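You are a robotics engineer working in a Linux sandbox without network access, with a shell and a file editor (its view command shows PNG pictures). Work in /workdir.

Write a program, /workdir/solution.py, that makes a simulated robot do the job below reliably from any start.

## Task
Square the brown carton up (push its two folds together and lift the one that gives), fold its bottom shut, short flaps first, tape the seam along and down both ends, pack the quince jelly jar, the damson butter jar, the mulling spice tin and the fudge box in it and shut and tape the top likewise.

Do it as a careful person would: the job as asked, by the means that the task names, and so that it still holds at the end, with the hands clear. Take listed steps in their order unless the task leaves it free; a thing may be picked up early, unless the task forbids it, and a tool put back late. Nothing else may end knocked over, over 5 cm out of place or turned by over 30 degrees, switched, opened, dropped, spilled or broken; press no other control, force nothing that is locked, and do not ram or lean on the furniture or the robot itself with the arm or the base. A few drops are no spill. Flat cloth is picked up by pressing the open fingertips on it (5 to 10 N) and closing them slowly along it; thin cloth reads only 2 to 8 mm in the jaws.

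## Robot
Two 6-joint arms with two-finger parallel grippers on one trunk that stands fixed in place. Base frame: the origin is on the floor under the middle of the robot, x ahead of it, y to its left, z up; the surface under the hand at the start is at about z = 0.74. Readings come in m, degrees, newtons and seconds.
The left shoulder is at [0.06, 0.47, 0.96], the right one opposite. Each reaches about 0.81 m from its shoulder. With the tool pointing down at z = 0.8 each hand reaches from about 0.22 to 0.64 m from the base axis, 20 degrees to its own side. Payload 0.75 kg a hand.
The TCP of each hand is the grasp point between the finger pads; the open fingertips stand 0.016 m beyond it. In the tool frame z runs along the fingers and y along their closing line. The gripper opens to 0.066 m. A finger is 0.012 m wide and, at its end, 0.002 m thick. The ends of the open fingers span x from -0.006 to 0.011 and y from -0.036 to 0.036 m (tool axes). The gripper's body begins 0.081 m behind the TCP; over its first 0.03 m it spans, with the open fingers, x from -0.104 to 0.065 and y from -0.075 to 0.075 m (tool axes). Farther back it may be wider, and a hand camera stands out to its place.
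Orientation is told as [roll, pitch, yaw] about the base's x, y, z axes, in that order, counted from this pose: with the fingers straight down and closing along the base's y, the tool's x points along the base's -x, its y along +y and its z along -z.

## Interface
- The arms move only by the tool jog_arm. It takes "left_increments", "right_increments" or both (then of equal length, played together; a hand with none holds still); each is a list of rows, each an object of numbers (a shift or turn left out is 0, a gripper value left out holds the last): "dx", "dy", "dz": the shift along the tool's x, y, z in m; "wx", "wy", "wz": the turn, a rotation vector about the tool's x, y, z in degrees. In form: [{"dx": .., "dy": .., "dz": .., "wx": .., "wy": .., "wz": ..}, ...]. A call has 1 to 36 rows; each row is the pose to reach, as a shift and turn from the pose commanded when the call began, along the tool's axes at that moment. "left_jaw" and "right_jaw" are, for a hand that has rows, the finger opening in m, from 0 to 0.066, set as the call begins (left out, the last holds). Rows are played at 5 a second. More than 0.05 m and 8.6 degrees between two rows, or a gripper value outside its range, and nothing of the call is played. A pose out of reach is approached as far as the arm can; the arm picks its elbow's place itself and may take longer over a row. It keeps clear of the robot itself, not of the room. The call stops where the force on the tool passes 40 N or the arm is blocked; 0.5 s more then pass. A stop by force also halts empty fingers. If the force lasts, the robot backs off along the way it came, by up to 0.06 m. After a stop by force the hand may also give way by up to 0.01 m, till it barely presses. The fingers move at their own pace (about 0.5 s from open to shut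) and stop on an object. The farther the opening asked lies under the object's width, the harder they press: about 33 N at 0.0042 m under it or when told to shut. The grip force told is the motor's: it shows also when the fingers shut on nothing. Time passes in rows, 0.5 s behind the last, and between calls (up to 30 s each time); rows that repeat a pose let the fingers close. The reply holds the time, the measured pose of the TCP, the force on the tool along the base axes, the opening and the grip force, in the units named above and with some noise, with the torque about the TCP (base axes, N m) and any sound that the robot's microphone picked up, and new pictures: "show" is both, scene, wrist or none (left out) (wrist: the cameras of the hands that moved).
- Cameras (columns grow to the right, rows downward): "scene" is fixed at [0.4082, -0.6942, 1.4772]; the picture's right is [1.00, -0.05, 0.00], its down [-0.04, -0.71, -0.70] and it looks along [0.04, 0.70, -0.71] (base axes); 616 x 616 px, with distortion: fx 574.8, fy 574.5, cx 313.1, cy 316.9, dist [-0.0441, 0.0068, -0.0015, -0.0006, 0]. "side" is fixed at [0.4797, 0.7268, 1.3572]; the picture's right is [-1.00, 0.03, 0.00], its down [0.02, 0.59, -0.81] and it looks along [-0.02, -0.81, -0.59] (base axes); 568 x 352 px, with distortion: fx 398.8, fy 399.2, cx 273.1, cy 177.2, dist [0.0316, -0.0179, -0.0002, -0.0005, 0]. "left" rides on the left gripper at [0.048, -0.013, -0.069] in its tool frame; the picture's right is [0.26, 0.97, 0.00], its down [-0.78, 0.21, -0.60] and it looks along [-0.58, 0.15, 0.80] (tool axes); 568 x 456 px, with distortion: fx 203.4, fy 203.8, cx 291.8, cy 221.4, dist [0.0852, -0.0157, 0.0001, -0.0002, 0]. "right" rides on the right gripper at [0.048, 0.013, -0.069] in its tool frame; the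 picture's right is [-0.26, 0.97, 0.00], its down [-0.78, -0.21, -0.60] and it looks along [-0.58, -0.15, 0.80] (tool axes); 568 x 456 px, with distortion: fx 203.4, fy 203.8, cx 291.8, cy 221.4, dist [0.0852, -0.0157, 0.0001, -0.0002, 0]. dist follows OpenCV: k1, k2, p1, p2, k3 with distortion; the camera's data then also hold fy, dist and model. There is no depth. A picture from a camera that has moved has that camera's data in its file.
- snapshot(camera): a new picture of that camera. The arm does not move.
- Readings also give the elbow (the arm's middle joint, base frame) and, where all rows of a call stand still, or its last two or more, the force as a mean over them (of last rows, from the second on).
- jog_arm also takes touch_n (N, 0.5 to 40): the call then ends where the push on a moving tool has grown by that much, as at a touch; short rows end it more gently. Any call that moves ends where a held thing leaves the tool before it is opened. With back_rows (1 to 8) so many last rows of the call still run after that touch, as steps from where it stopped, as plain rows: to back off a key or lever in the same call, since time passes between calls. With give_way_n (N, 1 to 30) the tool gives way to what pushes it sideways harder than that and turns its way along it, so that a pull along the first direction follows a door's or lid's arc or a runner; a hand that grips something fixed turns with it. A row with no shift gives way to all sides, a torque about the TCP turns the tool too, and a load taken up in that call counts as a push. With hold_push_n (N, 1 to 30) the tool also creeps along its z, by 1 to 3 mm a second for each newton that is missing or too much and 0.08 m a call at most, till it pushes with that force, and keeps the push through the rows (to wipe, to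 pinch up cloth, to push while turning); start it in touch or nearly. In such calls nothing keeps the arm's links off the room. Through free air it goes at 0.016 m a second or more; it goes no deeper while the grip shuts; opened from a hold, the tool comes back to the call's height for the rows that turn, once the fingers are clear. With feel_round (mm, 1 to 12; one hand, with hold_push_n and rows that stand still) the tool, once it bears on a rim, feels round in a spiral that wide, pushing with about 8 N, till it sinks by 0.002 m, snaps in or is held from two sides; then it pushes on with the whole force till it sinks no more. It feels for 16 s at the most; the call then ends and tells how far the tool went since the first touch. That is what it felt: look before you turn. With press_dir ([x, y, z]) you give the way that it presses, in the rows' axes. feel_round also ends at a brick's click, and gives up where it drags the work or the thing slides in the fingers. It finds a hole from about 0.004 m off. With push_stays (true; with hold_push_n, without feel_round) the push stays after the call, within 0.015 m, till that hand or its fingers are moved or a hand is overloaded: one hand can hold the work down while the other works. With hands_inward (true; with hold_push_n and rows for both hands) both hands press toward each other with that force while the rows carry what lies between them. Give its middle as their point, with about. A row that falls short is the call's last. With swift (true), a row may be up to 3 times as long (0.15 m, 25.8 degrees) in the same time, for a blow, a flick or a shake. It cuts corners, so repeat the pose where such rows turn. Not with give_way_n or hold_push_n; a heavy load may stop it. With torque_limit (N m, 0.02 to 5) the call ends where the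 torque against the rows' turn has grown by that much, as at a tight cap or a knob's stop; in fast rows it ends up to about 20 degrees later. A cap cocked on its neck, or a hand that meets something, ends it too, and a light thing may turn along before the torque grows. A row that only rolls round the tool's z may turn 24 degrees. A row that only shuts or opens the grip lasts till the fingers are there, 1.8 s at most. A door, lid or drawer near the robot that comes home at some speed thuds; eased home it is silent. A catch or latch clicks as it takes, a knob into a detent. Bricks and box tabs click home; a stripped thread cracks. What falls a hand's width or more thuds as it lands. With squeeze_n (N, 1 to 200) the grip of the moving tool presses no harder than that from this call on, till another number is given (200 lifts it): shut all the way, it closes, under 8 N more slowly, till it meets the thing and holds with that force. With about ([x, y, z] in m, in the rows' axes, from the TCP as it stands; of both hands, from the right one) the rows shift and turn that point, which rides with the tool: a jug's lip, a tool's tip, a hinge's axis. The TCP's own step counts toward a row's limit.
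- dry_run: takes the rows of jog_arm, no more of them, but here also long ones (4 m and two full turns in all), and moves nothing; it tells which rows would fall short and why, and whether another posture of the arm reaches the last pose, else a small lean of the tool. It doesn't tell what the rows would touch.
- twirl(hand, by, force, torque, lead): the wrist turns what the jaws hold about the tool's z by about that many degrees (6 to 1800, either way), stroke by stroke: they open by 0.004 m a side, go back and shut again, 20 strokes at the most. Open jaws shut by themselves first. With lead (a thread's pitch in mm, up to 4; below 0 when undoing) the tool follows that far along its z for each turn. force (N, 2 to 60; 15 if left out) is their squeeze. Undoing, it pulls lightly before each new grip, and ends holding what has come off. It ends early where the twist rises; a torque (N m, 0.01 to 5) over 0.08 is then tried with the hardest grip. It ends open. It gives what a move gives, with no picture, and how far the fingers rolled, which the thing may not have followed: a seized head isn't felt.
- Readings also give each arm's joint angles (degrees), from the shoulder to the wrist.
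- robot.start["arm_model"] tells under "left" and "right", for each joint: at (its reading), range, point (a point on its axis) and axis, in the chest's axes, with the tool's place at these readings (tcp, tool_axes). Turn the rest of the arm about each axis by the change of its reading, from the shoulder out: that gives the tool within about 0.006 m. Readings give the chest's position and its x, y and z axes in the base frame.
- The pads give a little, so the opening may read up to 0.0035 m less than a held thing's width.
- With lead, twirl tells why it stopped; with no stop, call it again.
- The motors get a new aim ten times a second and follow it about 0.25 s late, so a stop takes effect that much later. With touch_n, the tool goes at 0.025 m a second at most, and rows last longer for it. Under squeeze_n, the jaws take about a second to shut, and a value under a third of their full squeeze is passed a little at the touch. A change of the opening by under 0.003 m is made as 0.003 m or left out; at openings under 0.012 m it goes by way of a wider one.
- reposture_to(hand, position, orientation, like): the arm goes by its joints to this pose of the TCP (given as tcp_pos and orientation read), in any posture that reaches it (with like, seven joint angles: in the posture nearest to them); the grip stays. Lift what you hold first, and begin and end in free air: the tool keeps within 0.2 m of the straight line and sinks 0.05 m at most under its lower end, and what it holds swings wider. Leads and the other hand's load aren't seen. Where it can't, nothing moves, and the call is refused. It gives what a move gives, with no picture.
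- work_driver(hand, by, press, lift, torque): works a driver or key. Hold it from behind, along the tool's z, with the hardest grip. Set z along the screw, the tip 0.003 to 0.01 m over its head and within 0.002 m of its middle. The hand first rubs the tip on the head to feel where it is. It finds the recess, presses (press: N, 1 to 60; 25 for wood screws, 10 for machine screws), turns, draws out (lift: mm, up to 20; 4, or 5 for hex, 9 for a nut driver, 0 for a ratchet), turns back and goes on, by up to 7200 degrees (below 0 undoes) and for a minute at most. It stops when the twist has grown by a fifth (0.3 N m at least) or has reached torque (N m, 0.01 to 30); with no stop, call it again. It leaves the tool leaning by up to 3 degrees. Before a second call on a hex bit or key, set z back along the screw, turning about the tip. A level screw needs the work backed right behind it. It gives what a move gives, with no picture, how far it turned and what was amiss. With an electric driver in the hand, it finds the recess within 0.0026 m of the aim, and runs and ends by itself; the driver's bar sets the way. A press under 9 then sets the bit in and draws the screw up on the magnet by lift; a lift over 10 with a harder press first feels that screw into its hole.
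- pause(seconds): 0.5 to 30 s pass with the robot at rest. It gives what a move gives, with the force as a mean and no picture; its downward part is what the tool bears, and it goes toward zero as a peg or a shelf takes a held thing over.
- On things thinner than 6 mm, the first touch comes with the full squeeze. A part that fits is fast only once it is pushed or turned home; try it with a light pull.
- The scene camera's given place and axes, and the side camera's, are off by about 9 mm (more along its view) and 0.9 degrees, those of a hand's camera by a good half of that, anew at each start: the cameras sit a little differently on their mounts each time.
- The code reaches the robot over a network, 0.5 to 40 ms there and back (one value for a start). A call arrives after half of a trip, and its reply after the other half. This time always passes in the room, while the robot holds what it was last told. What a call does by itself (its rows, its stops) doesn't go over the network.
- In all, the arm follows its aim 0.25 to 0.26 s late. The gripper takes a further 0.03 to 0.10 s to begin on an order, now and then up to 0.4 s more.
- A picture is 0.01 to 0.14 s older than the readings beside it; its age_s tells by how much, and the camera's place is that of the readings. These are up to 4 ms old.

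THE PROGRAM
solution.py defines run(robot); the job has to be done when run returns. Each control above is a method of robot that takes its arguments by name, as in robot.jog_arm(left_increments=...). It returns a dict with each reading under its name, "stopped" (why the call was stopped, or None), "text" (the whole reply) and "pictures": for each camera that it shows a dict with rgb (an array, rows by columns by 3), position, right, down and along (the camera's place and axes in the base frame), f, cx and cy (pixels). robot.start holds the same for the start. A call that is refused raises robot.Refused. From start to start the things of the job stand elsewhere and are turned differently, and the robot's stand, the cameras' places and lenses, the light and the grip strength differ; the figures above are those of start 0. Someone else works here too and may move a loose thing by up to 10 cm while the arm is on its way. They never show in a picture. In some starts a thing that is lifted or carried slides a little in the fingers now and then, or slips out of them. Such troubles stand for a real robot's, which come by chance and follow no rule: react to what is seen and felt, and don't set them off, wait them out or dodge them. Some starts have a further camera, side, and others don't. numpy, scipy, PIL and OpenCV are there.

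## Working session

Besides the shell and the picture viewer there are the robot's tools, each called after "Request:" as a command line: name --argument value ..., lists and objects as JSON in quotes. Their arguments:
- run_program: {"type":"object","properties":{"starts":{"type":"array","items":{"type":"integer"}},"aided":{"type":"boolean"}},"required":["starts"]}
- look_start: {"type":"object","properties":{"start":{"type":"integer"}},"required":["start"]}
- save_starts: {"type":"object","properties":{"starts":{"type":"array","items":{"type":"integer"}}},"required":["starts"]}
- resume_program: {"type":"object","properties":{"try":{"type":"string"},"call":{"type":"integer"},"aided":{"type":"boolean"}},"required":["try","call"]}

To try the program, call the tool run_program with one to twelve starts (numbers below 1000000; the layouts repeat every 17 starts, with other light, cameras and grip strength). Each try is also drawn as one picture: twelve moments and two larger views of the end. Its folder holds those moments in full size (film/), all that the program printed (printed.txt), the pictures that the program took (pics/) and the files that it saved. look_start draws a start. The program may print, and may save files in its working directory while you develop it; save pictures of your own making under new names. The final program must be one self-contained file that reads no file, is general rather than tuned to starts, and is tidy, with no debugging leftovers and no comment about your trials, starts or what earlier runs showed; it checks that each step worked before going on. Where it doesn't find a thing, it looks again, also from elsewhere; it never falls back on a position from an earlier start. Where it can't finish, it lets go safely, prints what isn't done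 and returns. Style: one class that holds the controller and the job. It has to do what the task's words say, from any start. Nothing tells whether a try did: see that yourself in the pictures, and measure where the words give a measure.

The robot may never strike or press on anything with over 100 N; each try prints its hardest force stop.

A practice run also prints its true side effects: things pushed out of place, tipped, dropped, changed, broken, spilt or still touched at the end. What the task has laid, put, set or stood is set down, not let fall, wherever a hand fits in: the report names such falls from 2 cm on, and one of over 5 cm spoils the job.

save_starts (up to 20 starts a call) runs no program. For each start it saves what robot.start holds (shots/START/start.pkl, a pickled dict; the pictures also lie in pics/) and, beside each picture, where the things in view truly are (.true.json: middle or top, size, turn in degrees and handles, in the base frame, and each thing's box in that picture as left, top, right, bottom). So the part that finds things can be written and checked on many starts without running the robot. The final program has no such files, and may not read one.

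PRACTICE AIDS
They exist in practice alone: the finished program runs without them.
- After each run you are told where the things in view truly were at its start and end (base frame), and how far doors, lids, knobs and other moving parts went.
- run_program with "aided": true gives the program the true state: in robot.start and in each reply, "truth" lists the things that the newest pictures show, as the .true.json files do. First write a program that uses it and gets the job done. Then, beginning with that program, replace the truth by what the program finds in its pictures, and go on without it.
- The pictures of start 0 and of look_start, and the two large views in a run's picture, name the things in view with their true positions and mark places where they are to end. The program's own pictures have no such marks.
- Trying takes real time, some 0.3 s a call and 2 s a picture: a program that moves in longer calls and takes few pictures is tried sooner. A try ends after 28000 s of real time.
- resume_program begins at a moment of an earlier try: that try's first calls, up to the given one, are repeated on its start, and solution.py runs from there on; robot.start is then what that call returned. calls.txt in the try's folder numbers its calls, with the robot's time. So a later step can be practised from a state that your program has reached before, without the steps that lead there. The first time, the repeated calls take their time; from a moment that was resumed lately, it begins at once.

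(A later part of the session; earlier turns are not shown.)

Request:
run_program --starts '[4,10,15,5,11,14,3,8,9,13,16,12]' --aided true

```text
start 4: the program ran to its end; ended at 115 s after 110 calls; force stops 1, the hardest at 40 N; side effects: gift carton back bottom is still touched; gift carton right bottom is still touched; gift carton left bottom is still touched; picture: runs/058_start4/film.png
truly, at the start (base frame, m): brown carton middle [0.37, -0.04, 0.742], turned -90.0 degrees; quince jelly jar middle [0.446, 0.358, 0.784], turned -79.0 degrees; brown carton inside top [0.325, -0.04, 0.818], turned -90.0 degrees; damson butter jar middle [0.453, 0.268, 0.784], turned -79.0 degrees; mulling spice tin middle [0.347, 0.35, 0.773], turned -93.0 degrees; fudge box middle [0.354, 0.26, 0.766], turned -82.0 degrees; brown carton left wall middle [0.37, -0.005, 0.748], turned to 2.0 degrees (shut 90.0, open 0.0); brown carton left bottom flap middle [0.285, -0.005, 0.748], turned to 0.0 degrees (shut 90.0, open 0.0); brown carton front bottom flap middle [0.281, -0.04, 0.742], turned to 0.0 degrees (shut 90.0, open 0.0); brown carton left top flap middle [0.455, -0.005, 0.748], turned to 0.0 degrees (shut 90.0, open 0.0); brown carton front top flap middle [0.459, -0.04, 0.742], turned to 0.0 degrees (shut 90.0, open 0.0); brown carton back wall middle [0.37, -0.19, 0.751], turned to 178.0 degrees (shut 90.0, open 0.0); brown carton back bottom flap middle [0.281, -0.19, 0.751], turned to 0.0 degrees (shut 90.0, open 0.0); brown carton back top flap middle [0.459, -0.19, 0.751], turned to 0.0 degrees (shut 90.0, open 0.0); preserves board middle [0.4, 0.309, 0.744], turned -85.0 degrees; carton leaflet middle [0.696, -0.008, 0.873],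 turned -107.0 degrees
truly, at the end (base frame, m): brown carton middle [0.406, -0.217, 0.867], turned -15.0 degrees; quince jelly jar middle [0.446, 0.358, 0.784], turned -79.0 degrees; brown carton inside top [0.426, -0.143, 0.912], turned -15.0 degrees; damson butter jar middle [0.453, 0.268, 0.784], turned -79.0 degrees; mulling spice tin middle [0.347, 0.35, 0.773], turned -93.0 degrees; fudge box middle [0.354, 0.26, 0.766], turned -82.0 degrees; brown carton left bottom flap middle [0.357, -0.126, 0.917], turned to 85.5 degrees (shut 90.0, open 0.0); brown carton back bottom flap middle [0.444, -0.1, 0.94], turned to 54.1 degrees (shut 90.0, open 0.0); brown carton right bottom flap middle [0.502, -0.161, 0.906], turned to 103.6 degrees (shut 90.0, open 0.0); brown carton front bottom flap middle [0.406, -0.217, 0.956], turned to 0.0 degrees (shut 90.0, open 0.0); brown carton left wall middle [0.321, -0.115, 0.866], turned to 87.4 degrees (shut 90.0, open 0.0); brown carton back wall middle [0.452, -0.07, 0.867], turned to 92.6 degrees (shut 90.0, open 0.0); brown carton right wall middle [0.537, -0.172, 0.868], turned to 87.4 degrees (shut 90.0, open 0.0); brown carton front top flap middle [0.407, -0.216, 0.779], turned to 1.7 degrees (shut 90.0, open 0.0); brown carton back top flap middle [0.453, -0.071, 0.779], turned to 0.2 degrees (shut 90.0, open 0.0); brown carton right top flap middle [0.537, -0.173, 0.783], turned to 1.4 degrees (shut 90.0, open 0.0)
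truly, parts that move: brown carton left wall turns from 90 (shut) to 0 (open) degrees: 2 at the start, 2 to 135 on the way, 87.4 at the end; brown carton left bottom flap turns from 90 (shut) to 0 (open) degrees: 0 at the start, 0 to 100 on the way, 85.5 at the end; brown carton front bottom flap turns from 90 (shut) to 0 (open) degrees: 0 at the start, 0 to 0.1 on the way, 0 at the end; brown carton left top flap turns from 90 (shut) to 0 (open) degrees: 0 at the start, 0 to 0 on the way, -0 at the end; brown carton front top flap turns from 90 (shut) to 0 (open) degrees: 0 at the start, -0.3 to 3.5 on the way, 1.7 at the end; brown carton back wall turns from 90 (shut) to 0 (open) degrees: 178 at the start, 45 to 178 on the way, 92.6 at the end; brown carton back bottom flap turns from 90 (shut) to 0 (open) degrees: 0 at the start, -0.7 to 54.1 on the way, 54.1 at the end; brown carton back top flap turns from 90 (shut) to 0 (open) degrees: 0 at the start, -0.2 to 3.5 on the way, 0.2 at the end

start 10: the program ran to its end; ended at 113 s after 109 calls; force stops 1, the hardest at 40 N; side effects: gift carton left bottom is still touched; picture: runs/058_start10/film.png
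truly, at the start (base frame, m): brown carton middle [0.37, -0.24, 0.742], turned -90.0 degrees; quince jelly jar middle [0.421, 0.183, 0.784], turned -115.0 degrees; brown carton inside top [0.325, -0.24, 0.818], turned -90.0 degrees; damson butter jar middle [0.375, 0.106, 0.784], turned -115.0 degrees; mulling spice tin middle [0.335, 0.234, 0.773], turned -129.0 degrees; fudge box middle [0.289, 0.157, 0.766], turned -118.0 degrees; preserves board middle [0.355, 0.17, 0.744], turned -121.0 degrees; brown carton left bottom flap middle [0.285, -0.205, 0.748], turned to 0.0 degrees (shut 90.0, open 0.0); brown carton left wall middle [0.37, -0.205, 0.748], turned to 2.0 degrees (shut 90.0, open 0.0); brown carton front bottom flap middle [0.281, -0.24, 0.742], turned to 0.0 degrees (shut 90.0, open 0.0); brown carton left top flap middle [0.455, -0.205, 0.748], turned to 0.0 degrees (shut 90.0, open 0.0); brown carton front top flap middle [0.459, -0.24, 0.742], turned to 0.0 degrees (shut 90.0, open 0.0); brown carton back bottom flap middle [0.281, -0.39, 0.751], turned to 0.0 degrees (shut 90.0, open 0.0); brown carton back wall middle [0.37, -0.39, 0.751], turned to 178.0 degrees (shut 90.0, open 0.0); brown carton right bottom flap middle [0.285, -0.425, 0.744], turned to -0.0 degrees (shut 90.0, open 0.0); brown carton back top flap middle [0.459, -0.39, 0.751], turned to 0.0 degrees (shut 90.0, open 0.0)
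truly, at the end (base frame, m): brown carton middle [0.243, -0.246, 0.867], turned -57.0 degrees; quince jelly jar middle [0.421, 0.183, 0.784], turned -115.0 degrees; brown carton inside top [0.308, -0.204, 0.912], turned -57.0 degrees; damson butter jar middle [0.374, 0.106, 0.784], turned -117.0 degrees; fudge box middle [0.289, 0.157, 0.766], turned -118.0 degrees; brown carton left bottom flap middle [0.255, -0.125, 0.951], turned to 2.7 degrees (shut 90.0, open 0.0); brown carton left wall middle [0.255, -0.124, 0.866], turned to 78.1 degrees (shut 90.0, open 0.0); brown carton front bottom flap middle [0.243, -0.245, 0.956], turned to 0.6 degrees (shut 90.0, open 0.0); brown carton back bottom flap middle [0.385, -0.19, 0.957], turned to 1.4 degrees (shut 90.0, open 0.0); brown carton back wall middle [0.387, -0.191, 0.868], turned to 101.9 degrees (shut 90.0, open 0.0); brown carton left top flap middle [0.255, -0.124, 0.781], turned to -1.1 degrees (shut 90.0, open 0.0); brown carton front top flap middle [0.249, -0.244, 0.779], turned to 8.4 degrees (shut 90.0, open 0.0); brown carton back top flap middle [0.386, -0.192, 0.779], turned to 2.2 degrees (shut 90.0, open 0.0); brown carton right bottom flap middle [0.374, -0.312, 0.954], turned to -0.1 degrees (shut 90.0, open 0.0); brown carton right wall middle [0.375, -0.313, 0.869], turned to 78.1 degrees (shut 90.0, open 0.0); brown carton right top flap middle [0.376, -0.313, 0.784], turned to 0.3 degrees (shut 90.0, open 0.0)
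truly, parts that move: brown carton left bottom flap turns from 90 (shut) to 0 (open) degrees: 0 at the start, -2.8 to 2.7 on the way, 2.7 at the end; brown carton left wall turns from 90 (shut) to 0 (open) degrees: 2 at the start, 2 to 135 on the way, 78.1 at the end; brown carton front bottom flap turns from 90 (shut) to 0 (open) degrees: 0 at the start, 0 to 0.6 on the way, 0.6 at the end; brown carton left top flap turns from 90 (shut) to 0 (open) degrees: 0 at the start, -2.9 to 1.4 on the way, -1.1 at the end; brown carton front top flap turns from 90 (shut) to 0 (open) degrees: 0 at the start, 0 to 21.5 on the way, 8.4 at the end; brown carton back bottom flap turns from 90 (shut) to 0 (open) degrees: 0 at the start, -0.1 to 9.3 on the way, 1.4 at the end; brown carton back wall turns from 90 (shut) to 0 (open) degrees: 178 at the start, 45 to 178 on the way, 101.9 at the end; brown carton right bottom flap turns from 90 (shut) to 0 (open) degrees: -0 at the start, -0.1 to -0 on the way, -0.1 at the end

start 15: the program ran to its end; ended at 114 s after 113 calls; force stops 0; side effects: gift carton back bottom is still touched; gift carton right bottom is still touched; picture: runs/058_start15/film.png
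truly, at the start (base frame, m): brown carton middle [0.37, -0.09, 0.742], turned -90.0 degrees; quince jelly jar middle [0.442, 0.271, 0.784], turned 91.0 degrees; brown carton inside top [0.325, -0.09, 0.818], turned -90.0 degrees; damson butter jar middle [0.45, 0.36, 0.784], turned 91.0 degrees; mulling spice tin middle [0.542, 0.262, 0.773], turned 77.0 degrees; fudge box middle [0.55, 0.351, 0.766], turned 88.0 degrees; brown carton left bottom flap middle [0.285, -0.055, 0.748], turned to 0.0 degrees (shut 90.0, open 0.0); brown carton front bottom flap middle [0.281, -0.09, 0.742], turned to 0.0 degrees (shut 90.0, open 0.0); preserves board middle [0.496, 0.311, 0.744], turned 85.0 degrees; brown carton left wall middle [0.37, -0.055, 0.748], turned to 2.0 degrees (shut 90.0, open 0.0); brown carton left top flap middle [0.455, -0.055, 0.748], turned to 0.0 degrees (shut 90.0, open 0.0); brown carton back bottom flap middle [0.281, -0.24, 0.751], turned to 0.0 degrees (shut 90.0, open 0.0); brown carton front top flap middle [0.459, -0.09, 0.742], turned to 0.0 degrees (shut 90.0, open 0.0); brown carton back wall middle [0.37, -0.24, 0.751], turned to 178.0 degrees (shut 90.0, open 0.0); brown carton right bottom flap middle [0.285, -0.275, 0.744], turned to -0.0 degrees (shut 90.0, open 0.0); brown carton right wall middle [0.37, -0.275, 0.744], turned to 2.0 degrees (shut 90.0, open 0.0)
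truly, at the end (base frame, m): brown carton middle [0.289, -0.219, 0.863], turned -18.0 degrees; quince jelly jar middle [0.442, 0.271, 0.784], turned 91.0 degrees; brown carton inside top [0.312, -0.149, 0.912], turned -18.0 degrees; damson butter jar middle [0.45, 0.36, 0.784], turned 91.0 degrees; mulling spice tin middle [0.542, 0.262, 0.773], turned 77.0 degrees; fudge box middle [0.55, 0.351, 0.766], turned 88.0 degrees; brown carton right bottom flap middle [0.39, -0.172, 0.898], turned to 115.6 degrees (shut 90.0, open 0.0); brown carton back bottom flap middle [0.34, -0.087, 0.961], turned to 8.8 degrees (shut 90.0, open 0.0); brown carton left bottom flap middle [0.238, -0.128, 0.936], turned to 55.6 degrees (shut 90.0, open 0.0); brown carton back wall middle [0.344, -0.076, 0.873], turned to 92.9 degrees (shut 90.0, open 0.0); brown carton right wall middle [0.423, -0.182, 0.868], turned to 87.1 degrees (shut 90.0, open 0.0); brown carton front bottom flap middle [0.287, -0.225, 0.951], turned to -0.7 degrees (shut 90.0, open 0.0); brown carton left wall middle [0.21, -0.112, 0.868], turned to 87.1 degrees (shut 90.0, open 0.0); brown carton back top flap middle [0.345, -0.07, 0.784], turned to 0.1 degrees (shut 90.0, open 0.0); brown carton right top flap middle [0.424, -0.177, 0.783], turned to 0.8 degrees (shut 90.0, open 0.0); brown carton front top flap middle [0.294, -0.204, 0.776], turned to 15.4 degrees (shut 90.0, open 0.0)
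truly, parts that move: brown carton left bottom flap turns from 90 (shut) to 0 (open) degrees: 0 at the start, 0 to 100.9 on the way, 55.6 at the end; brown carton front bottom flap turns from 90 (shut) to 0 (open) degrees: 0 at the start, -0.7 to 1.1 on the way, -0.7 at the end; brown carton left wall turns from 90 (shut) to 0 (open) degrees: 2 at the start, 2 to 135 on the way, 87.1 at the end; brown carton left top flap turns from 90 (shut) to 0 (open) degrees: 0 at the start, 0 to 0 on the way, 0 at the end; brown carton back bottom flap turns from 90 (shut) to 0 (open) degrees: 0 at the start, -0.9 to 8.8 on the way, 8.8 at the end; brown carton front top flap turns from 90 (shut) to 0 (open) degrees: 0 at the start, -0.8 to 17.3 on the way, 15.4 at the end; brown carton back wall turns from 90 (shut) to 0 (open) degrees: 178 at the start, 45 to 178 on the way, 92.9 at the end; brown carton right bottom flap turns from 90 (shut) to 0 (open) degrees: -0 at the start, -0 to 117.4 on the way, 115.6 at the end

start 5: the program ran to its end; ended at 127 s after 124 calls; force stops 1, the hardest at 40 N; side effects: gift carton back bottom is still touched; gift carton front bottom is still touched; picture: runs/058_start5/film.png
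truly, at the start (base frame, m): brown carton middle [0.42, -0.14, 0.742], turned -90.0 degrees; quince jelly jar middle [0.538, 0.287, 0.784], turned -96.0 degrees; brown carton inside top [0.375, -0.14, 0.818], turned -90.0 degrees; damson butter jar middle [0.519, 0.199, 0.784], turned -96.0 degrees; mulling spice tin middle [0.44, 0.308, 0.773], turned -110.0 degrees; fudge box middle [0.421, 0.22, 0.766], turned -99.0 degrees; brown carton left bottom flap middle [0.335, -0.105, 0.748], turned to 0.0 degrees (shut 90.0, open 0.0); brown carton front bottom flap middle [0.331, -0.14, 0.742], turned to 0.0 degrees (shut 90.0, open 0.0); brown carton left wall middle [0.42, -0.105, 0.748], turned to 2.0 degrees (shut 90.0, open 0.0); brown carton left top flap middle [0.505, -0.105, 0.748], turned to 0.0 degrees (shut 90.0, open 0.0); brown carton front top flap middle [0.509, -0.14, 0.742], turned to 0.0 degrees (shut 90.0, open 0.0); brown carton back bottom flap middle [0.331, -0.29, 0.751], turned to 0.0 degrees (shut 90.0, open 0.0); brown carton back wall middle [0.42, -0.29, 0.751], turned to 178.0 degrees (shut 90.0, open 0.0); brown carton right bottom flap middle [0.335, -0.325, 0.744], turned to -0.0 degrees (shut 90.0, open 0.0); preserves board middle [0.48, 0.254, 0.744], turned -102.0 degrees; brown carton back top flap middle [0.509, -0.29, 0.751], turned to 0.0 degrees (shut 90.0, open 0.0)
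truly, at the end (base frame, m): brown carton middle [0.334, -0.173, 0.866], turned -14.0 degrees; quince jelly jar middle [0.538, 0.287, 0.784], turned -96.0 degrees; damson butter jar middle [0.519, 0.199, 0.784], turned -96.0 degrees; mulling spice tin middle [0.44, 0.308, 0.773], turned -110.0 degrees; fudge box middle [0.421, 0.22, 0.766], turned -99.0 degrees; brown carton front bottom flap middle [0.334, -0.173, 0.955], turned to 0.3 degrees (shut 90.0, open 0.0); brown carton left bottom flap middle [0.28, -0.083, 0.929], turned to 66.1 degrees (shut 90.0, open 0.0); brown carton back bottom flap middle [0.375, -0.034, 0.954], turned to 13.1 degrees (shut 90.0, open 0.0); brown carton left wall middle [0.247, -0.073, 0.866], turned to 87.2 degrees (shut 90.0, open 0.0); brown carton back wall middle [0.377, -0.026, 0.866], turned to 92.8 degrees (shut 90.0, open 0.0); brown carton right bottom flap middle [0.428, -0.116, 0.905], turned to 102.4 degrees (shut 90.0, open 0.0); brown carton left top flap middle [0.247, -0.073, 0.781], turned to 0.0 degrees (shut 90.0, open 0.0); brown carton front top flap middle [0.334, -0.171, 0.778], turned to 3.6 degrees (shut 90.0, open 0.0); brown carton back top flap middle [0.377, -0.026, 0.778], turned to -0.1 degrees (shut 90.0, open 0.0); brown carton right wall middle [0.464, -0.126, 0.866], turned to 87.2 degrees (shut 90.0, open 0.0); brown carton right top flap middle [0.464, -0.126, 0.782], turned to -0.0 degrees (shut 90.0, open 0.0)
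truly, parts that move: brown carton left bottom flap turns from 90 (shut) to 0 (open) degrees: 0 at the start, 0 to 114.5 on the way, 66.1 at the end; brown carton front bottom flap turns from 90 (shut) to 0 (open) degrees: 0 at the start, -0.8 to 0.4 on the way, 0.3 at the end; brown carton left wall turns from 90 (shut) to 0 (open) degrees: 2 at the start, 2 to 135 on the way, 87.2 at the end; brown carton left top flap turns from 90 (shut) to 0 (open) degrees: 0 at the start, 0 to 0 on the way, 0 at the end; brown carton front top flap turns from 90 (shut) to 0 (open) degrees: 0 at the start, -0.2 to 15.9 on the way, 3.6 at the end; brown carton back bottom flap turns from 90 (shut) to 0 (open) degrees: 0 at the start, -1.5 to 13.1 on the way, 13.1 at the end; brown carton back wall turns from 90 (shut) to 0 (open) degrees: 178 at the start, 45 to 178 on the way, 92.8 at the end; brown carton right bottom flap turns from 90 (shut) to 0 (open) degrees: -0 at the start, -0 to 105.1 on the way, 102.4 at the end

start 11: the program ran to its end; ended at 114 s after 111 calls; force stops 0; side effects: gift carton back bottom is still touched; gift carton right bottom is still touched; picture: runs/058_start11/film.png
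truly, at the start (base frame, m): brown carton middle [0.42, -0.04, 0.742], turned -90.0 degrees; quince jelly jar middle [0.421, 0.304, 0.784], turned 176.0 degrees; brown carton inside top [0.375, -0.04, 0.818], turned -90.0 degrees; damson butter jar middle [0.333, 0.32, 0.784], turned 176.0 degrees; mulling spice tin middle [0.439, 0.402, 0.773], turned 162.0 degrees; fudge box middle [0.351, 0.418, 0.766], turned 173.0 degrees; brown carton left bottom flap middle [0.335, -0.005, 0.748], turned to 0.0 degrees (shut 90.0, open 0.0); brown carton front bottom flap middle [0.331, -0.04, 0.742], turned to 0.0 degrees (shut 90.0, open 0.0); brown carton left wall middle [0.42, -0.005, 0.748], turned to 2.0 degrees (shut 90.0, open 0.0); preserves board middle [0.386, 0.361, 0.744], turned 170.0 degrees; brown carton back bottom flap middle [0.331, -0.19, 0.751], turned to 0.0 degrees (shut 90.0, open 0.0); brown carton left top flap middle [0.505, -0.005, 0.748], turned to 0.0 degrees (shut 90.0, open 0.0); brown carton back wall middle [0.42, -0.19, 0.751], turned to 178.0 degrees (shut 90.0, open 0.0); brown carton front top flap middle [0.509, -0.04, 0.742], turned to 0.0 degrees (shut 90.0, open 0.0); brown carton right bottom flap middle [0.335, -0.225, 0.744], turned to -0.0 degrees (shut 90.0, open 0.0); brown carton right wall middle [0.42, -0.225, 0.744], turned to 2.0 degrees (shut 90.0, open 0.0)
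truly, at the end (base frame, m): brown carton middle [0.309, -0.215, 0.864], turned -17.0 degrees; quince jelly jar middle [0.421, 0.304, 0.784], turned 174.0 degrees; brown carton inside top [0.331, -0.145, 0.914], turned -17.0 degrees; damson butter jar middle [0.333, 0.32, 0.784], turned 176.0 degrees; mulling spice tin middle [0.439, 0.402, 0.773], turned 162.0 degrees; fudge box middle [0.351, 0.418, 0.766], turned 173.0 degrees; brown carton right bottom flap middle [0.406, -0.165, 0.907], turned to 103.2 degrees (shut 90.0, open 0.0); brown carton back bottom flap middle [0.357, -0.082, 0.962], turned to 9.9 degrees (shut 90.0, open 0.0); brown carton left bottom flap middle [0.258, -0.125, 0.935], turned to 59.9 degrees (shut 90.0, open 0.0); brown carton back wall middle [0.36, -0.07, 0.874], turned to 92.7 degrees (shut 90.0, open 0.0); brown carton front bottom flap middle [0.308, -0.221, 0.953], turned to 0.0 degrees (shut 90.0, open 0.0); brown carton right wall middle [0.442, -0.175, 0.869], turned to 87.3 degrees (shut 90.0, open 0.0); brown carton left wall middle [0.228, -0.11, 0.869], turned to 87.3 degrees (shut 90.0, open 0.0); brown carton back top flap middle [0.362, -0.064, 0.785], turned to -0.8 degrees (shut 90.0, open 0.0); brown carton front top flap middle [0.313, -0.203, 0.777], turned to 11.5 degrees (shut 90.0, open 0.0); brown carton right top flap middle [0.443, -0.17, 0.784], turned to -0.0 degrees (shut 90.0, open 0.0)
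truly, parts that move: brown carton left bottom flap turns from 90 (shut) to 0 (open) degrees: 0 at the start, 0 to 106.6 on the way, 59.9 at the end; brown carton front bottom flap turns from 90 (shut) to 0 (open) degrees: 0 at the start, 0 to 0.1 on the way, 0 at the end; brown carton left wall turns from 90 (shut) to 0 (open) degrees: 2 at the start, 2 to 135 on the way, 87.3 at the end; brown carton back bottom flap turns from 90 (shut) to 0 (open) degrees: 0 at the start, -1.5 to 9.9 on the way, 9.9 at the end; brown carton left top flap turns from 90 (shut) to 0 (open) degrees: 0 at the start, 0 to 0 on the way, 0 at the end; brown carton back wall turns from 90 (shut) to 0 (open) degrees: 178 at the start, 45 to 178 on the way, 92.7 at the end; brown carton front top flap turns from 90 (shut) to 0 (open) degrees: 0 at the start, 0 to 12.7 on the way, 11.5 at the end; brown carton right bottom flap turns from 90 (shut) to 0 (open) degrees: -0 at the start, -0 to 105.3 on the way, 103.2 at the end

start 14: the program ran to its end; ended at 116 s after 117 calls; force stops 0; side effects: gift carton back bottom is still touched; gift carton right bottom is still touched; picture: runs/058_start14/film.png
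truly, at the start (base frame, m): brown carton middle [0.47, -0.14, 0.742], turned -90.0 degrees; quince jelly jar middle [0.399, 0.205, 0.784], turned 94.0 degrees; brown carton inside top [0.425, -0.14, 0.818], turned -90.0 degrees; damson butter jar middle [0.402, 0.295, 0.784], turned 94.0 degrees; mulling spice tin middle [0.499, 0.203, 0.773], turned 80.0 degrees; fudge box middle [0.502, 0.293, 0.766], turned 91.0 degrees; preserves board middle [0.45, 0.249, 0.744], turned 88.0 degrees; brown carton left bottom flap middle [0.385, -0.105, 0.748], turned to 0.0 degrees (shut 90.0, open 0.0); brown carton front bottom flap middle [0.381, -0.14, 0.742], turned to 0.0 degrees (shut 90.0, open 0.0); brown carton left wall middle [0.47, -0.105, 0.748], turned to 2.0 degrees (shut 90.0, open 0.0); brown carton back bottom flap middle [0.381, -0.29, 0.751], turned to 0.0 degrees (shut 90.0, open 0.0); brown carton right bottom flap middle [0.385, -0.325, 0.744], turned to -0.0 degrees (shut 90.0, open 0.0); brown carton back wall middle [0.47, -0.29, 0.751], turned to 178.0 degrees (shut 90.0, open 0.0); brown carton left top flap middle [0.555, -0.105, 0.748], turned to 0.0 degrees (shut 90.0, open 0.0); brown carton front top flap middle [0.559, -0.14, 0.742], turned to 0.0 degrees (shut 90.0, open 0.0); brown carton right wall middle [0.47, -0.325, 0.744], turned to 2.0 degrees (shut 90.0, open 0.0)
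truly, at the end (base frame, m): brown carton middle [0.356, -0.217, 0.864], turned -12.0 degrees; quince jelly jar middle [0.403, 0.204, 0.784], turned 99.0 degrees; brown carton inside top [0.372, -0.144, 0.913], turned -12.0 degrees; damson butter jar middle [0.402, 0.295, 0.784], turned 94.0 degrees; mulling spice tin middle [0.499, 0.203, 0.773], turned 80.0 degrees; fudge box middle [0.501, 0.293, 0.766], turned 91.0 degrees; brown carton right bottom flap middle [0.449, -0.158, 0.906], turned to 104.2 degrees (shut 90.0, open 0.0); brown carton back bottom flap middle [0.392, -0.08, 0.961], turned to 11.0 degrees (shut 90.0, open 0.0); brown carton left bottom flap middle [0.298, -0.131, 0.933], turned to 62.7 degrees (shut 90.0, open 0.0); brown carton back wall middle [0.395, -0.068, 0.873], turned to 92.7 degrees (shut 90.0, open 0.0); brown carton front bottom flap middle [0.355, -0.222, 0.953], turned to -1.0 degrees (shut 90.0, open 0.0); brown carton right wall middle [0.485, -0.165, 0.869], turned to 87.3 degrees (shut 90.0, open 0.0); brown carton left wall middle [0.266, -0.119, 0.869], turned to 87.2 degrees (shut 90.0, open 0.0); brown carton back top flap middle [0.396, -0.063, 0.785], turned to -0.6 degrees (shut 90.0, open 0.0); brown carton front top flap middle [0.359, -0.204, 0.777], turned to 11.6 degrees (shut 90.0, open 0.0); brown carton right top flap middle [0.486, -0.161, 0.784], turned to -0.0 degrees (shut 90.0, open 0.0)
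truly, parts that move: brown carton left bottom flap turns from 90 (shut) to 0 (open) degrees: 0 at the start, 0 to 110.3 on the way, 62.7 at the end; brown carton front bottom flap turns from 90 (shut) to 0 (open) degrees: 0 at the start, -1 to 0.5 on the way, -1 at the end; brown carton left wall turns from 90 (shut) to 0 (open) degrees: 2 at the start, 2 to 135 on the way, 87.2 at the end; brown carton back bottom flap turns from 90 (shut) to 0 (open) degrees: 0 at the start, -2.3 to 11 on the way, 11 at the end; brown carton right bottom flap turns from 90 (shut) to 0 (open) degrees: -0 at the start, -0 to 106.4 on the way, 104.2 at the end; brown carton back wall turns from 90 (shut) to 0 (open) degrees: 178 at the start, 45 to 178 on the way, 92.7 at the end; brown carton left top flap turns from 90 (shut) to 0 (open) degrees: 0 at the start, 0 to 0 on the way, -0 at the end; brown carton front top flap turns from 90 (shut) to 0 (open) degrees: 0 at the start, 0 to 12.6 on the way, 11.6 at the end

start 3: the program ran to its end; ended at 116 s after 110 calls; force stops 0; side effects: gift carton back bottom is still touched; gift carton right bottom is still touched; picture: runs/058_start3/film.png
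truly, at the start (base frame, m): brown carton middle [0.37, -0.19, 0.742], turned -90.0 degrees; quince jelly jar middle [0.373, 0.185, 0.784], turned 82.0 degrees; brown carton inside top [0.325, -0.19, 0.818], turned -90.0 degrees; damson butter jar middle [0.395, 0.272, 0.784], turned 82.0 degrees; mulling spice tin middle [0.47, 0.161, 0.773], turned 68.0 degrees; fudge box middle [0.492, 0.248, 0.766], turned 79.0 degrees; brown carton left bottom flap middle [0.285, -0.155, 0.748], turned to 0.0 degrees (shut 90.0, open 0.0); brown carton left wall middle [0.37, -0.155, 0.748], turned to 2.0 degrees (shut 90.0, open 0.0); brown carton front bottom flap middle [0.281, -0.19, 0.742], turned to 0.0 degrees (shut 90.0, open 0.0); preserves board middle [0.432, 0.216, 0.744], turned 76.0 degrees; brown carton left top flap middle [0.455, -0.155, 0.748], turned to 0.0 degrees (shut 90.0, open 0.0); brown carton front top flap middle [0.459, -0.19, 0.742], turned to 0.0 degrees (shut 90.0, open 0.0); brown carton back bottom flap middle [0.281, -0.34, 0.751], turned to 0.0 degrees (shut 90.0, open 0.0); brown carton back wall middle [0.37, -0.34, 0.751], turned to 178.0 degrees (shut 90.0, open 0.0); brown carton back top flap middle [0.459, -0.34, 0.751], turned to 0.0 degrees (shut 90.0, open 0.0); carton leaflet middle [0.688, -0.175, 0.873], turned -90.0 degrees
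truly, at the end (base frame, m): brown carton middle [0.317, -0.22, 0.865], turned -15.0 degrees; quince jelly jar middle [0.372, 0.185, 0.784], turned 81.0 degrees; brown carton inside top [0.337, -0.148, 0.913], turned -15.0 degrees; damson butter jar middle [0.395, 0.272, 0.784], turned 82.0 degrees; mulling spice tin middle [0.47, 0.161, 0.773], turned 68.0 degrees; fudge box middle [0.492, 0.248, 0.766], turned 79.0 degrees; brown carton right bottom flap middle [0.413, -0.167, 0.906], turned to 103.6 degrees (shut 90.0, open 0.0); brown carton left bottom flap middle [0.264, -0.131, 0.932], turned to 62.3 degrees (shut 90.0, open 0.0); brown carton back bottom flap middle [0.361, -0.085, 0.959], turned to 10.8 degrees (shut 90.0, open 0.0); brown carton right wall middle [0.449, -0.176, 0.868], turned to 87.3 degrees (shut 90.0, open 0.0); brown carton back wall middle [0.364, -0.074, 0.871], turned to 92.7 degrees (shut 90.0, open 0.0); brown carton front bottom flap middle [0.316, -0.224, 0.954], turned to -0.2 degrees (shut 90.0, open 0.0); brown carton left wall middle [0.233, -0.118, 0.868], turned to 87.3 degrees (shut 90.0, open 0.0); brown carton right top flap middle [0.45, -0.173, 0.783], turned to 0.0 degrees (shut 90.0, open 0.0); brown carton back top flap middle [0.365, -0.07, 0.782], turned to -0.7 degrees (shut 90.0, open 0.0); brown carton front top flap middle [0.32, -0.21, 0.777], turned to 10.8 degrees (shut 90.0, open 0.0)
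truly, parts that move: brown carton left bottom flap turns from 90 (shut) to 0 (open) degrees: 0 at the start, 0 to 110 on the way, 62.3 at the end; brown carton left wall turns from 90 (shut) to 0 (open) degrees: 2 at the start, 2 to 135 on the way, 87.3 at the end; brown carton front bottom flap turns from 90 (shut) to 0 (open) degrees: 0 at the start, -0.2 to 0.5 on the way, -0.2 at the end; brown carton left top flap turns from 90 (shut) to 0 (open) degrees: 0 at the start, 0 to 0 on the way, 0 at the end; brown carton front top flap turns from 90 (shut) to 0 (open) degrees: 0 at the start, 0 to 11.2 on the way, 10.8 at the end; brown carton back bottom flap turns from 90 (shut) to 0 (open) degrees: 0 at the start, -5.9 to 10.8 on the way, 10.8 at the end; brown carton back wall turns from 90 (shut) to 0 (open) degrees: 178 at the start, 45 to 178 on the way, 92.7 at the end; brown carton back top flap turns from 90 (shut) to 0 (open) degrees: 0 at the start, -2.8 to 2 on the way, -0.7 at the end

start 8: the program ran to its end; ended at 118 s after 119 calls; force stops 1, the hardest at 40 N; side effects: gift carton back bottom is still touched; gift carton front bottom is still touched; picture: runs/058_start8/film.png
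truly, at the start (base frame, m): brown carton middle [0.42, -0.14, 0.742], turned -90.0 degrees; quince jelly jar middle [0.514, 0.244, 0.784], turned -85.0 degrees; brown carton inside top [0.375, -0.14, 0.818], turned -90.0 degrees; damson butter jar middle [0.512, 0.154, 0.784], turned -85.0 degrees; mulling spice tin middle [0.414, 0.246, 0.773], turned -99.0 degrees; fudge box middle [0.412, 0.156, 0.766], turned -88.0 degrees; brown carton left wall middle [0.42, -0.105, 0.748], turned to 2.0 degrees (shut 90.0, open 0.0); brown carton left bottom flap middle [0.335, -0.105, 0.748], turned to 0.0 degrees (shut 90.0, open 0.0); brown carton front bottom flap middle [0.331, -0.14, 0.742], turned to 0.0 degrees (shut 90.0, open 0.0); brown carton back wall middle [0.42, -0.29, 0.751], turned to 178.0 degrees (shut 90.0, open 0.0); brown carton back bottom flap middle [0.331, -0.29, 0.751], turned to 0.0 degrees (shut 90.0, open 0.0); brown carton left top flap middle [0.505, -0.105, 0.748], turned to 0.0 degrees (shut 90.0, open 0.0); brown carton front top flap middle [0.509, -0.14, 0.742], turned to 0.0 degrees (shut 90.0, open 0.0); brown carton right wall middle [0.42, -0.325, 0.744], turned to 2.0 degrees (shut 90.0, open 0.0); brown carton right bottom flap middle [0.335, -0.325, 0.744], turned to -0.0 degrees (shut 90.0, open 0.0); brown carton back top flap middle [0.509, -0.29, 0.751], turned to 0.0 degrees (shut 90.0, open 0.0)
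truly, at the end (base frame, m): brown carton middle [0.346, -0.2, 0.866], turned -11.0 degrees; quince jelly jar middle [0.514, 0.244, 0.784], turned -85.0 degrees; brown carton inside top [0.361, -0.125, 0.911], turned -11.0 degrees; damson butter jar middle [0.512, 0.154, 0.784], turned -85.0 degrees; mulling spice tin middle [0.414, 0.246, 0.773], turned -99.0 degrees; fudge box middle [0.412, 0.156, 0.766], turned -88.0 degrees; brown carton front bottom flap middle [0.345, -0.2, 0.955], turned to 0.4 degrees (shut 90.0, open 0.0); brown carton left bottom flap middle [0.286, -0.111, 0.933], turned to 58.6 degrees (shut 90.0, open 0.0); brown carton back bottom flap middle [0.382, -0.057, 0.955], turned to 9.9 degrees (shut 90.0, open 0.0); brown carton left wall middle [0.255, -0.103, 0.866], turned to 87.1 degrees (shut 90.0, open 0.0); brown carton back wall middle [0.383, -0.051, 0.867], turned to 92.8 degrees (shut 90.0, open 0.0); brown carton right bottom flap middle [0.439, -0.139, 0.901], turned to 108.1 degrees (shut 90.0, open 0.0); brown carton front top flap middle [0.346, -0.197, 0.778], turned to 4.1 degrees (shut 90.0, open 0.0); brown carton left top flap middle [0.255, -0.103, 0.781], turned to 0.0 degrees (shut 90.0, open 0.0); brown carton back top flap middle [0.383, -0.051, 0.778], turned to 0.3 degrees (shut 90.0, open 0.0); brown carton right wall middle [0.474, -0.147, 0.867], turned to 87.1 degrees (shut 90.0, open 0.0)
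truly, parts that move: brown carton left wall turns from 90 (shut) to 0 (open) degrees: 2 at the start, 2 to 135 on the way, 87.1 at the end; brown carton left bottom flap turns from 90 (shut) to 0 (open) degrees: 0 at the start, 0 to 102.3 on the way, 58.6 at the end; brown carton front bottom flap turns from 90 (shut) to 0 (open) degrees: 0 at the start, -1.5 to 0.5 on the way, 0.4 at the end; brown carton back wall turns from 90 (shut) to 0 (open) degrees: 178 at the start, 45 to 178 on the way, 92.8 at the end; brown carton back bottom flap turns from 90 (shut) to 0 (open) degrees: 0 at the start, -5.4 to 9.9 on the way, 9.9 at the end; brown carton left top flap turns from 90 (shut) to 0 (open) degrees: 0 at the start, 0 to 0 on the way, 0 at the end; brown carton front top flap turns from 90 (shut) to 0 (open) degrees: 0 at the start, -0.6 to 15 on the way, 4.1 at the end; brown carton right wall turns from 90 (shut) to 0 (open) degrees: 2 at the start, 2 to 135 on the way, 87.1 at the end

start 9: the program ran to its end; ended at 166 s after 186 calls; force stops 1, the hardest at 40 N; side effects: gift carton right is still touched; gift carton left bottom is still touched; gift carton right bottom is still touched; picture: runs/058_start9/film.png
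truly, at the start (base frame, m): brown carton middle [0.37, -0.19, 0.742], turned -90.0 degrees; quince jelly jar middle [0.327, 0.146, 0.784], turned 99.0 degrees; brown carton inside top [0.325, -0.19, 0.818], turned -90.0 degrees; damson butter jar middle [0.322, 0.236, 0.784], turned 99.0 degrees; mulling spice tin middle [0.427, 0.152, 0.773], turned 85.0 degrees; fudge box middle [0.422, 0.242, 0.766], turned 96.0 degrees; brown carton left wall middle [0.37, -0.155, 0.748], turned to 2.0 degrees (shut 90.0, open 0.0); brown carton left bottom flap middle [0.285, -0.155, 0.748], turned to 0.0 degrees (shut 90.0, open 0.0); brown carton front bottom flap middle [0.281, -0.19, 0.742], turned to 0.0 degrees (shut 90.0, open 0.0); brown carton left top flap middle [0.455, -0.155, 0.748], turned to 0.0 degrees (shut 90.0, open 0.0); brown carton front top flap middle [0.459, -0.19, 0.742], turned to 0.0 degrees (shut 90.0, open 0.0); preserves board middle [0.375, 0.194, 0.744], turned 93.0 degrees; brown carton back wall middle [0.37, -0.34, 0.751], turned to 178.0 degrees (shut 90.0, open 0.0); brown carton back bottom flap middle [0.281, -0.34, 0.751], turned to 0.0 degrees (shut 90.0, open 0.0); brown carton back top flap middle [0.459, -0.34, 0.751], turned to 0.0 degrees (shut 90.0, open 0.0); brown carton right wall middle [0.37, -0.375, 0.744], turned to 2.0 degrees (shut 90.0, open 0.0)
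truly, at the end (base frame, m): brown carton middle [0.431, -0.224, 0.866], turned -12.0 degrees; brown carton inside top [0.447, -0.149, 0.911], turned -12.0 degrees; fudge box middle [0.422, 0.242, 0.766], turned 96.0 degrees; brown carton right bottom flap middle [0.523, -0.163, 0.908], turned to 98.5 degrees (shut 90.0, open 0.0); brown carton left bottom flap middle [0.352, -0.13, 0.95], turned to 17.4 degrees (shut 90.0, open 0.0); brown carton right wall middle [0.559, -0.173, 0.866], turned to 87.4 degrees (shut 90.0, open 0.0); brown carton left wall middle [0.341, -0.127, 0.866], turned to 87.4 degrees (shut 90.0, open 0.0); brown carton back bottom flap middle [0.469, -0.074, 0.955], turned to -1.4 degrees (shut 90.0, open 0.0); brown carton back wall middle [0.469, -0.075, 0.866], turned to 92.6 degrees (shut 90.0, open 0.0); brown carton front bottom flap middle [0.431, -0.224, 0.955], turned to 0.6 degrees (shut 90.0, open 0.0); brown carton right top flap middle [0.559, -0.173, 0.782], turned to 0.3 degrees (shut 90.0, open 0.0); brown carton back top flap middle [0.469, -0.077, 0.778], turned to 2.9 degrees (shut 90.0, open 0.0); brown carton left top flap middle [0.341, -0.127, 0.782], turned to -0.0 degrees (shut 90.0, open 0.0); brown carton front top flap middle [0.431, -0.225, 0.778], turned to -1.1 degrees (shut 90.0, open 0.0); carton leaflet middle [0.71, -0.264, 0.873], turned -80.0 degrees; preserves board middle [0.375, 0.194, 0.744], turned 93.0 degrees
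truly, parts that move: brown carton left wall turns from 90 (shut) to 0 (open) degrees: 2 at the start, 2 to 135 on the way, 87.4 at the end; brown carton left bottom flap turns from 90 (shut) to 0 (open) degrees: 0 at the start, 0 to 17.4 on the way, 17.4 at the end; brown carton front bottom flap turns from 90 (shut) to 0 (open) degrees: 0 at the start, 0 to 0.6 on the way, 0.6 at the end; brown carton left top flap turns from 90 (shut) to 0 (open) degrees: 0 at the start, 0 to 0 on the way, -0 at the end; brown carton front top flap turns from 90 (shut) to 0 (open) degrees: 0 at the start, -1.1 to 1.3 on the way, -1.1 at the end; brown carton back wall turns from 90 (shut) to 0 (open) degrees: 178 at the start, 45 to 178 on the way, 92.6 at the end; brown carton back bottom flap turns from 90 (shut) to 0 (open) degrees: 0 at the start, -1.6 to 2.2 on the way, -1.4 at the end; brown carton back top flap turns from 90 (shut) to 0 (open) degrees: 0 at the start, -0.8 to 5.2 on the way, 2.9 at the end

start 13: the program ran to its end; ended at 114 s after 111 calls; force stops 0; side effects: gift carton back bottom is still touched; gift carton right bottom is still touched; picture: runs/058_start13/film.png
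truly, at the start (base frame, m): brown carton middle [0.37, -0.24, 0.742], turned -90.0 degrees; quince jelly jar middle [0.508, 0.187, 0.784], turned -89.0 degrees; brown carton inside top [0.325, -0.24, 0.818], turned -90.0 degrees; damson butter jar middle [0.5, 0.097, 0.784], turned -89.0 degrees; mulling spice tin middle [0.409, 0.196, 0.773], turned -103.0 degrees; fudge box middle [0.401, 0.106, 0.766], turned -92.0 degrees; preserves board middle [0.454, 0.146, 0.744], turned -95.0 degrees; brown carton left wall middle [0.37, -0.205, 0.748], turned to 2.0 degrees (shut 90.0, open 0.0); brown carton left bottom flap middle [0.285, -0.205, 0.748], turned to 0.0 degrees (shut 90.0, open 0.0); brown carton front bottom flap middle [0.281, -0.24, 0.742], turned to 0.0 degrees (shut 90.0, open 0.0); brown carton left top flap middle [0.455, -0.205, 0.748], turned to 0.0 degrees (shut 90.0, open 0.0); brown carton front top flap middle [0.459, -0.24, 0.742], turned to 0.0 degrees (shut 90.0, open 0.0); brown carton back wall middle [0.37, -0.39, 0.751], turned to 178.0 degrees (shut 90.0, open 0.0); brown carton back bottom flap middle [0.281, -0.39, 0.751], turned to 0.0 degrees (shut 90.0, open 0.0); brown carton back top flap middle [0.459, -0.39, 0.751], turned to 0.0 degrees (shut 90.0, open 0.0); carton leaflet middle [0.636, -0.181, 0.873], turned -89.0 degrees
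truly, at the end (base frame, m): brown carton middle [0.279, -0.213, 0.865], turned -20.0 degrees; quince jelly jar middle [0.508, 0.187, 0.784], turned -89.0 degrees; brown carton inside top [0.305, -0.142, 0.911], turned -20.0 degrees; damson butter jar middle [0.5, 0.097, 0.784], turned -89.0 degrees; mulling spice tin middle [0.409, 0.196, 0.773], turned -103.0 degrees; fudge box middle [0.401, 0.106, 0.766], turned -92.0 degrees; brown carton right bottom flap middle [0.379, -0.167, 0.905], turned to 102.9 degrees (shut 90.0, open 0.0); brown carton back bottom flap middle [0.336, -0.079, 0.956], turned to 9.4 degrees (shut 90.0, open 0.0); brown carton left bottom flap middle [0.233, -0.118, 0.933], turned to 58.5 degrees (shut 90.0, open 0.0); brown carton back wall middle [0.338, -0.071, 0.868], turned to 92.7 degrees (shut 90.0, open 0.0); brown carton right wall middle [0.414, -0.18, 0.866], turned to 87.3 degrees (shut 90.0, open 0.0); brown carton front bottom flap middle [0.279, -0.215, 0.954], turned to -0.1 degrees (shut 90.0, open 0.0); brown carton left wall middle [0.204, -0.104, 0.867], turned to 87.3 degrees (shut 90.0, open 0.0); brown carton right top flap middle [0.415, -0.179, 0.781], turned to 0.0 degrees (shut 90.0, open 0.0); brown carton back top flap middle [0.339, -0.069, 0.779], turned to -1.5 degrees (shut 90.0, open 0.0); brown carton front top flap middle [0.283, -0.204, 0.777], turned to 11.5 degrees (shut 90.0, open 0.0)
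truly, parts that move: brown carton left wall turns from 90 (shut) to 0 (open) degrees: 2 at the start, 2 to 135 on the way, 87.3 at the end; brown carton left bottom flap turns from 90 (shut) to 0 (open) degrees: 0 at the start, 0 to 106.2 on the way, 58.5 at the end; brown carton front bottom flap turns from 90 (shut) to 0 (open) degrees: 0 at the start, -0.1 to 0 on the way, -0.1 at the end; brown carton left top flap turns from 90 (shut) to 0 (open) degrees: 0 at the start, 0 to 0 on the way, -0 at the end; brown carton front top flap turns from 90 (shut) to 0 (open) degrees: 0 at the start, 0 to 12.4 on the way, 11.5 at the end; brown carton back wall turns from 90 (shut) to 0 (open) degrees: 178 at the start, 45 to 178 on the way, 92.7 at the end; brown carton back bottom flap turns from 90 (shut) to 0 (open) degrees: 0 at the start, -1.5 to 9.4 on the way, 9.4 at the end; brown carton back top flap turns from 90 (shut) to 0 (open) degrees: 0 at the start, -3.1 to 1.8 on the way, -1.5 at the end

start 16: the program ran to its end; ended at 50 s after 59 calls; force stops 1, the hardest at 51 N; side effects: none; picture: runs/058_start16/film.png
truly, at the start (base frame, m): brown carton middle [0.37, -0.19, 0.742], turned -90.0 degrees; quince jelly jar middle [0.45, 0.175, 0.784], turned -84.0 degrees; brown carton inside top [0.325, -0.19, 0.818], turned -90.0 degrees; damson butter jar middle [0.45, 0.085, 0.784], turned -84.0 degrees; mulling spice tin middle [0.35, 0.175, 0.773], turned -98.0 degrees; fudge box middle [0.35, 0.085, 0.766], turned -87.0 degrees; preserves board middle [0.4, 0.13, 0.744], turned -90.0 degrees; brown carton left bottom flap middle [0.285, -0.155, 0.748], turned to 0.0 degrees (shut 90.0, open 0.0); brown carton left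 wall middle [0.37, -0.155, 0.748], turned to 2.0 degrees (shut 90.0, open 0.0); brown carton front bottom flap middle [0.281, -0.19, 0.742], turned to 0.0 degrees (shut 90.0, open 0.0); brown carton left top flap middle [0.455, -0.155, 0.748], turned to 0.0 degrees (shut 90.0, open 0.0); brown carton back bottom flap middle [0.281, -0.34, 0.751], turned to 0.0 degrees (shut 90.0, open 0.0); brown carton back wall middle [0.37, -0.34, 0.751], turned to 178.0 degrees (shut 90.0, open 0.0); brown carton front top flap middle [0.459, -0.19, 0.742], turned to 0.0 degrees (shut 90.0, open 0.0); brown carton right bottom flap middle [0.285, -0.375, 0.744], turned to -0.0 degrees (shut 90.0, open 0.0); brown carton right wall middle [0.37, -0.375, 0.744], turned to 2.0 degrees (shut 90.0, open 0.0)
truly, at the end (base frame, m): brown carton middle [0.408, -0.278, 0.742], turned -88.0 degrees; quince jelly jar middle [0.45, 0.175, 0.784], turned -84.0 degrees; brown carton inside top [0.364, -0.279, 0.818], turned -88.0 degrees; damson butter jar middle [0.45, 0.085, 0.784], turned -84.0 degrees; mulling spice tin middle [0.35, 0.175, 0.773], turned -98.0 degrees; fudge box middle [0.35, 0.085, 0.766], turned -87.0 degrees; brown carton left wall middle [0.405, -0.184, 0.817], turned to 76.3 degrees (shut 90.0, open 0.0); brown carton right wall middle [0.413, -0.407, 0.816], turned to 76.3 degrees (shut 90.0, open 0.0); brown carton right bottom flap middle [0.328, -0.41, 0.816], turned to -0.0 degrees (shut 90.0, open 0.0); brown carton left bottom flap middle [0.32, -0.186, 0.817], turned to 0.0 degrees (shut 90.0, open 0.0); brown carton left top flap middle [0.49, -0.181, 0.817], turned to 0.0 degrees (shut 90.0, open 0.0); brown carton back wall middle [0.409, -0.313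, 0.891], turned to 103.7 degrees (shut 90.0, open 0.0); brown carton back bottom flap middle [0.321, -0.316, 0.891], turned to 0.0 degrees (shut 90.0, open 0.0); brown carton right top flap middle [0.498, -0.404, 0.816], turned to -0.0 degrees (shut 90.0, open 0.0); brown carton back top flap middle [0.498, -0.31, 0.891], turned to 0.0 degrees (shut 90.0, open 0.0); brown carton front bottom flap middle [0.319, -0.281, 0.742], turned to 0.1 degrees (shut 90.0, open 0.0)
truly, parts that move: brown carton left bottom flap turns from 90 (shut) to 0 (open) degrees: 0 at the start, 0 to 0 on the way, 0 at the end; brown carton left wall turns from 90 (shut) to 0 (open) degrees: 2 at the start, 2 to 135 on the way, 76.3 at the end; brown carton front bottom flap turns from 90 (shut) to 0 (open) degrees: 0 at the start, 0 to 0.1 on the way, 0.1 at the end; brown carton left top flap turns from 90 (shut) to 0 (open) degrees: 0 at the start, 0 to 0 on the way, 0 at the end; brown carton back bottom flap turns from 90 (shut) to 0 (open) degrees: 0 at the start, 0 to 0 on the way, 0 at the end; brown carton back wall turns from 90 (shut) to 0 (open) degrees: 178 at the start, 45 to 178 on the way, 103.7 at the end; brown carton front top flap turns from 90 (shut) to 0 (open) degrees: 0 at the start, 0 to 0 on the way, 0 at the end; brown carton right bottom flap turns from 90 (shut) to 0 (open) degrees: -0 at the start, -0 to -0 on the way, -0 at the end

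start 12: the program ran to its end; ended at 139 s after 135 calls; force stops 0; side effects: gift carton back bottom is still touched; gift carton right bottom is still touched; picture: runs/058_start12/film.png
truly, at the start (base frame, m): brown carton middle [0.37, -0.19, 0.742], turned -90.0 degrees; quince jelly jar middle [0.354, 0.142, 0.784], turned 107.0 degrees; brown carton inside top [0.325, -0.19, 0.818], turned -90.0 degrees; damson butter jar middle [0.336, 0.23, 0.784], turned 107.0 degrees; mulling spice tin middle [0.452, 0.161, 0.773], turned 93.0 degrees; fudge box middle [0.434, 0.25, 0.766], turned 104.0 degrees; brown carton left bottom flap middle [0.285, -0.155, 0.748], turned to 0.0 degrees (shut 90.0, open 0.0); brown carton left wall middle [0.37, -0.155, 0.748], turned to 2.0 degrees (shut 90.0, open 0.0); brown carton front bottom flap middle [0.281, -0.19, 0.742], turned to 0.0 degrees (shut 90.0, open 0.0); brown carton left top flap middle [0.455, -0.155, 0.748], turned to 0.0 degrees (shut 90.0, open 0.0); brown carton front top flap middle [0.459, -0.19, 0.742], turned to 0.0 degrees (shut 90.0, open 0.0); brown carton back bottom flap middle [0.281, -0.34, 0.751], turned to 0.0 degrees (shut 90.0, open 0.0); brown carton back wall middle [0.37, -0.34, 0.751], turned to 178.0 degrees (shut 90.0, open 0.0); preserves board middle [0.394, 0.196, 0.744], turned 101.0 degrees; brown carton back top flap middle [0.459, -0.34, 0.751], turned to 0.0 degrees (shut 90.0, open 0.0); carton leaflet middle [0.695, -0.234, 0.873], turned -98.0 degrees
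truly, at the end (base frame, m): brown carton middle [0.289, -0.23, 0.863], turned -15.0 degrees; quince jelly jar middle [0.353, 0.143, 0.784], turned 105.0 degrees; brown carton inside top [0.309, -0.158, 0.91], turned -15.0 degrees; damson butter jar middle [0.336, 0.231, 0.784], turned 107.0 degrees; mulling spice tin middle [0.452, 0.161, 0.773], turned 93.0 degrees; fudge box middle [0.434, 0.25, 0.766], turned 104.0 degrees; brown carton right bottom flap middle [0.385, -0.176, 0.903], turned to 103.3 degrees (shut 90.0, open 0.0); brown carton back bottom flap middle [0.334, -0.091, 0.956], turned to 7.9 degrees (shut 90.0, open 0.0); brown carton left bottom flap middle [0.233, -0.14, 0.936], turned to 52.8 degrees (shut 90.0, open 0.0); brown carton back wall middle [0.335, -0.084, 0.868], turned to 92.7 degrees (shut 90.0, open 0.0); brown carton right wall middle [0.42, -0.186, 0.865], turned to 87.3 degrees (shut 90.0, open 0.0); brown carton front bottom flap middle [0.289, -0.233, 0.952], turned to 0.7 degrees (shut 90.0, open 0.0); brown carton left wall middle [0.204, -0.128, 0.866], turned to 87.3 degrees (shut 90.0, open 0.0); brown carton right top flap middle [0.42, -0.183, 0.78], turned to 0.8 degrees (shut 90.0, open 0.0); brown carton back top flap middle [0.336, -0.081, 0.779], turned to -0.8 degrees (shut 90.0, open 0.0); brown carton front top flap middle [0.292, -0.217, 0.777], turned to 17.1 degrees (shut 90.0, open 0.0)
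truly, parts that move: brown carton left bottom flap turns from 90 (shut) to 0 (open) degrees: 0 at the start, 0 to 96.7 on the way, 52.8 at the end; brown carton left wall turns from 90 (shut) to 0 (open) degrees: 2 at the start, 2 to 135 on the way, 87.3 at the end; brown carton front bottom flap turns from 90 (shut) to 0 (open) degrees: 0 at the start, 0 to 1.7 on the way, 0.7 at the end; brown carton left top flap turns from 90 (shut) to 0 (open) degrees: 0 at the start, 0 to 0.1 on the way, 0.1 at the end; brown carton front top flap turns from 90 (shut) to 0 (open) degrees: 0 at the start, 0 to 18 on the way, 17.1 at the end; brown carton back bottom flap turns from 90 (shut) to 0 (open) degrees: 0 at the start, -5.4 to 7.9 on the way, 7.9 at the end; brown carton back wall turns from 90 (shut) to 0 (open) degrees: 178 at the start, 45 to 178 on the way, 92.7 at the end; brown carton back top flap turns from 90 (shut) to 0 (open) degrees: 0 at the start, -0.8 to 2.4 on the way, -0.8 at the end
```

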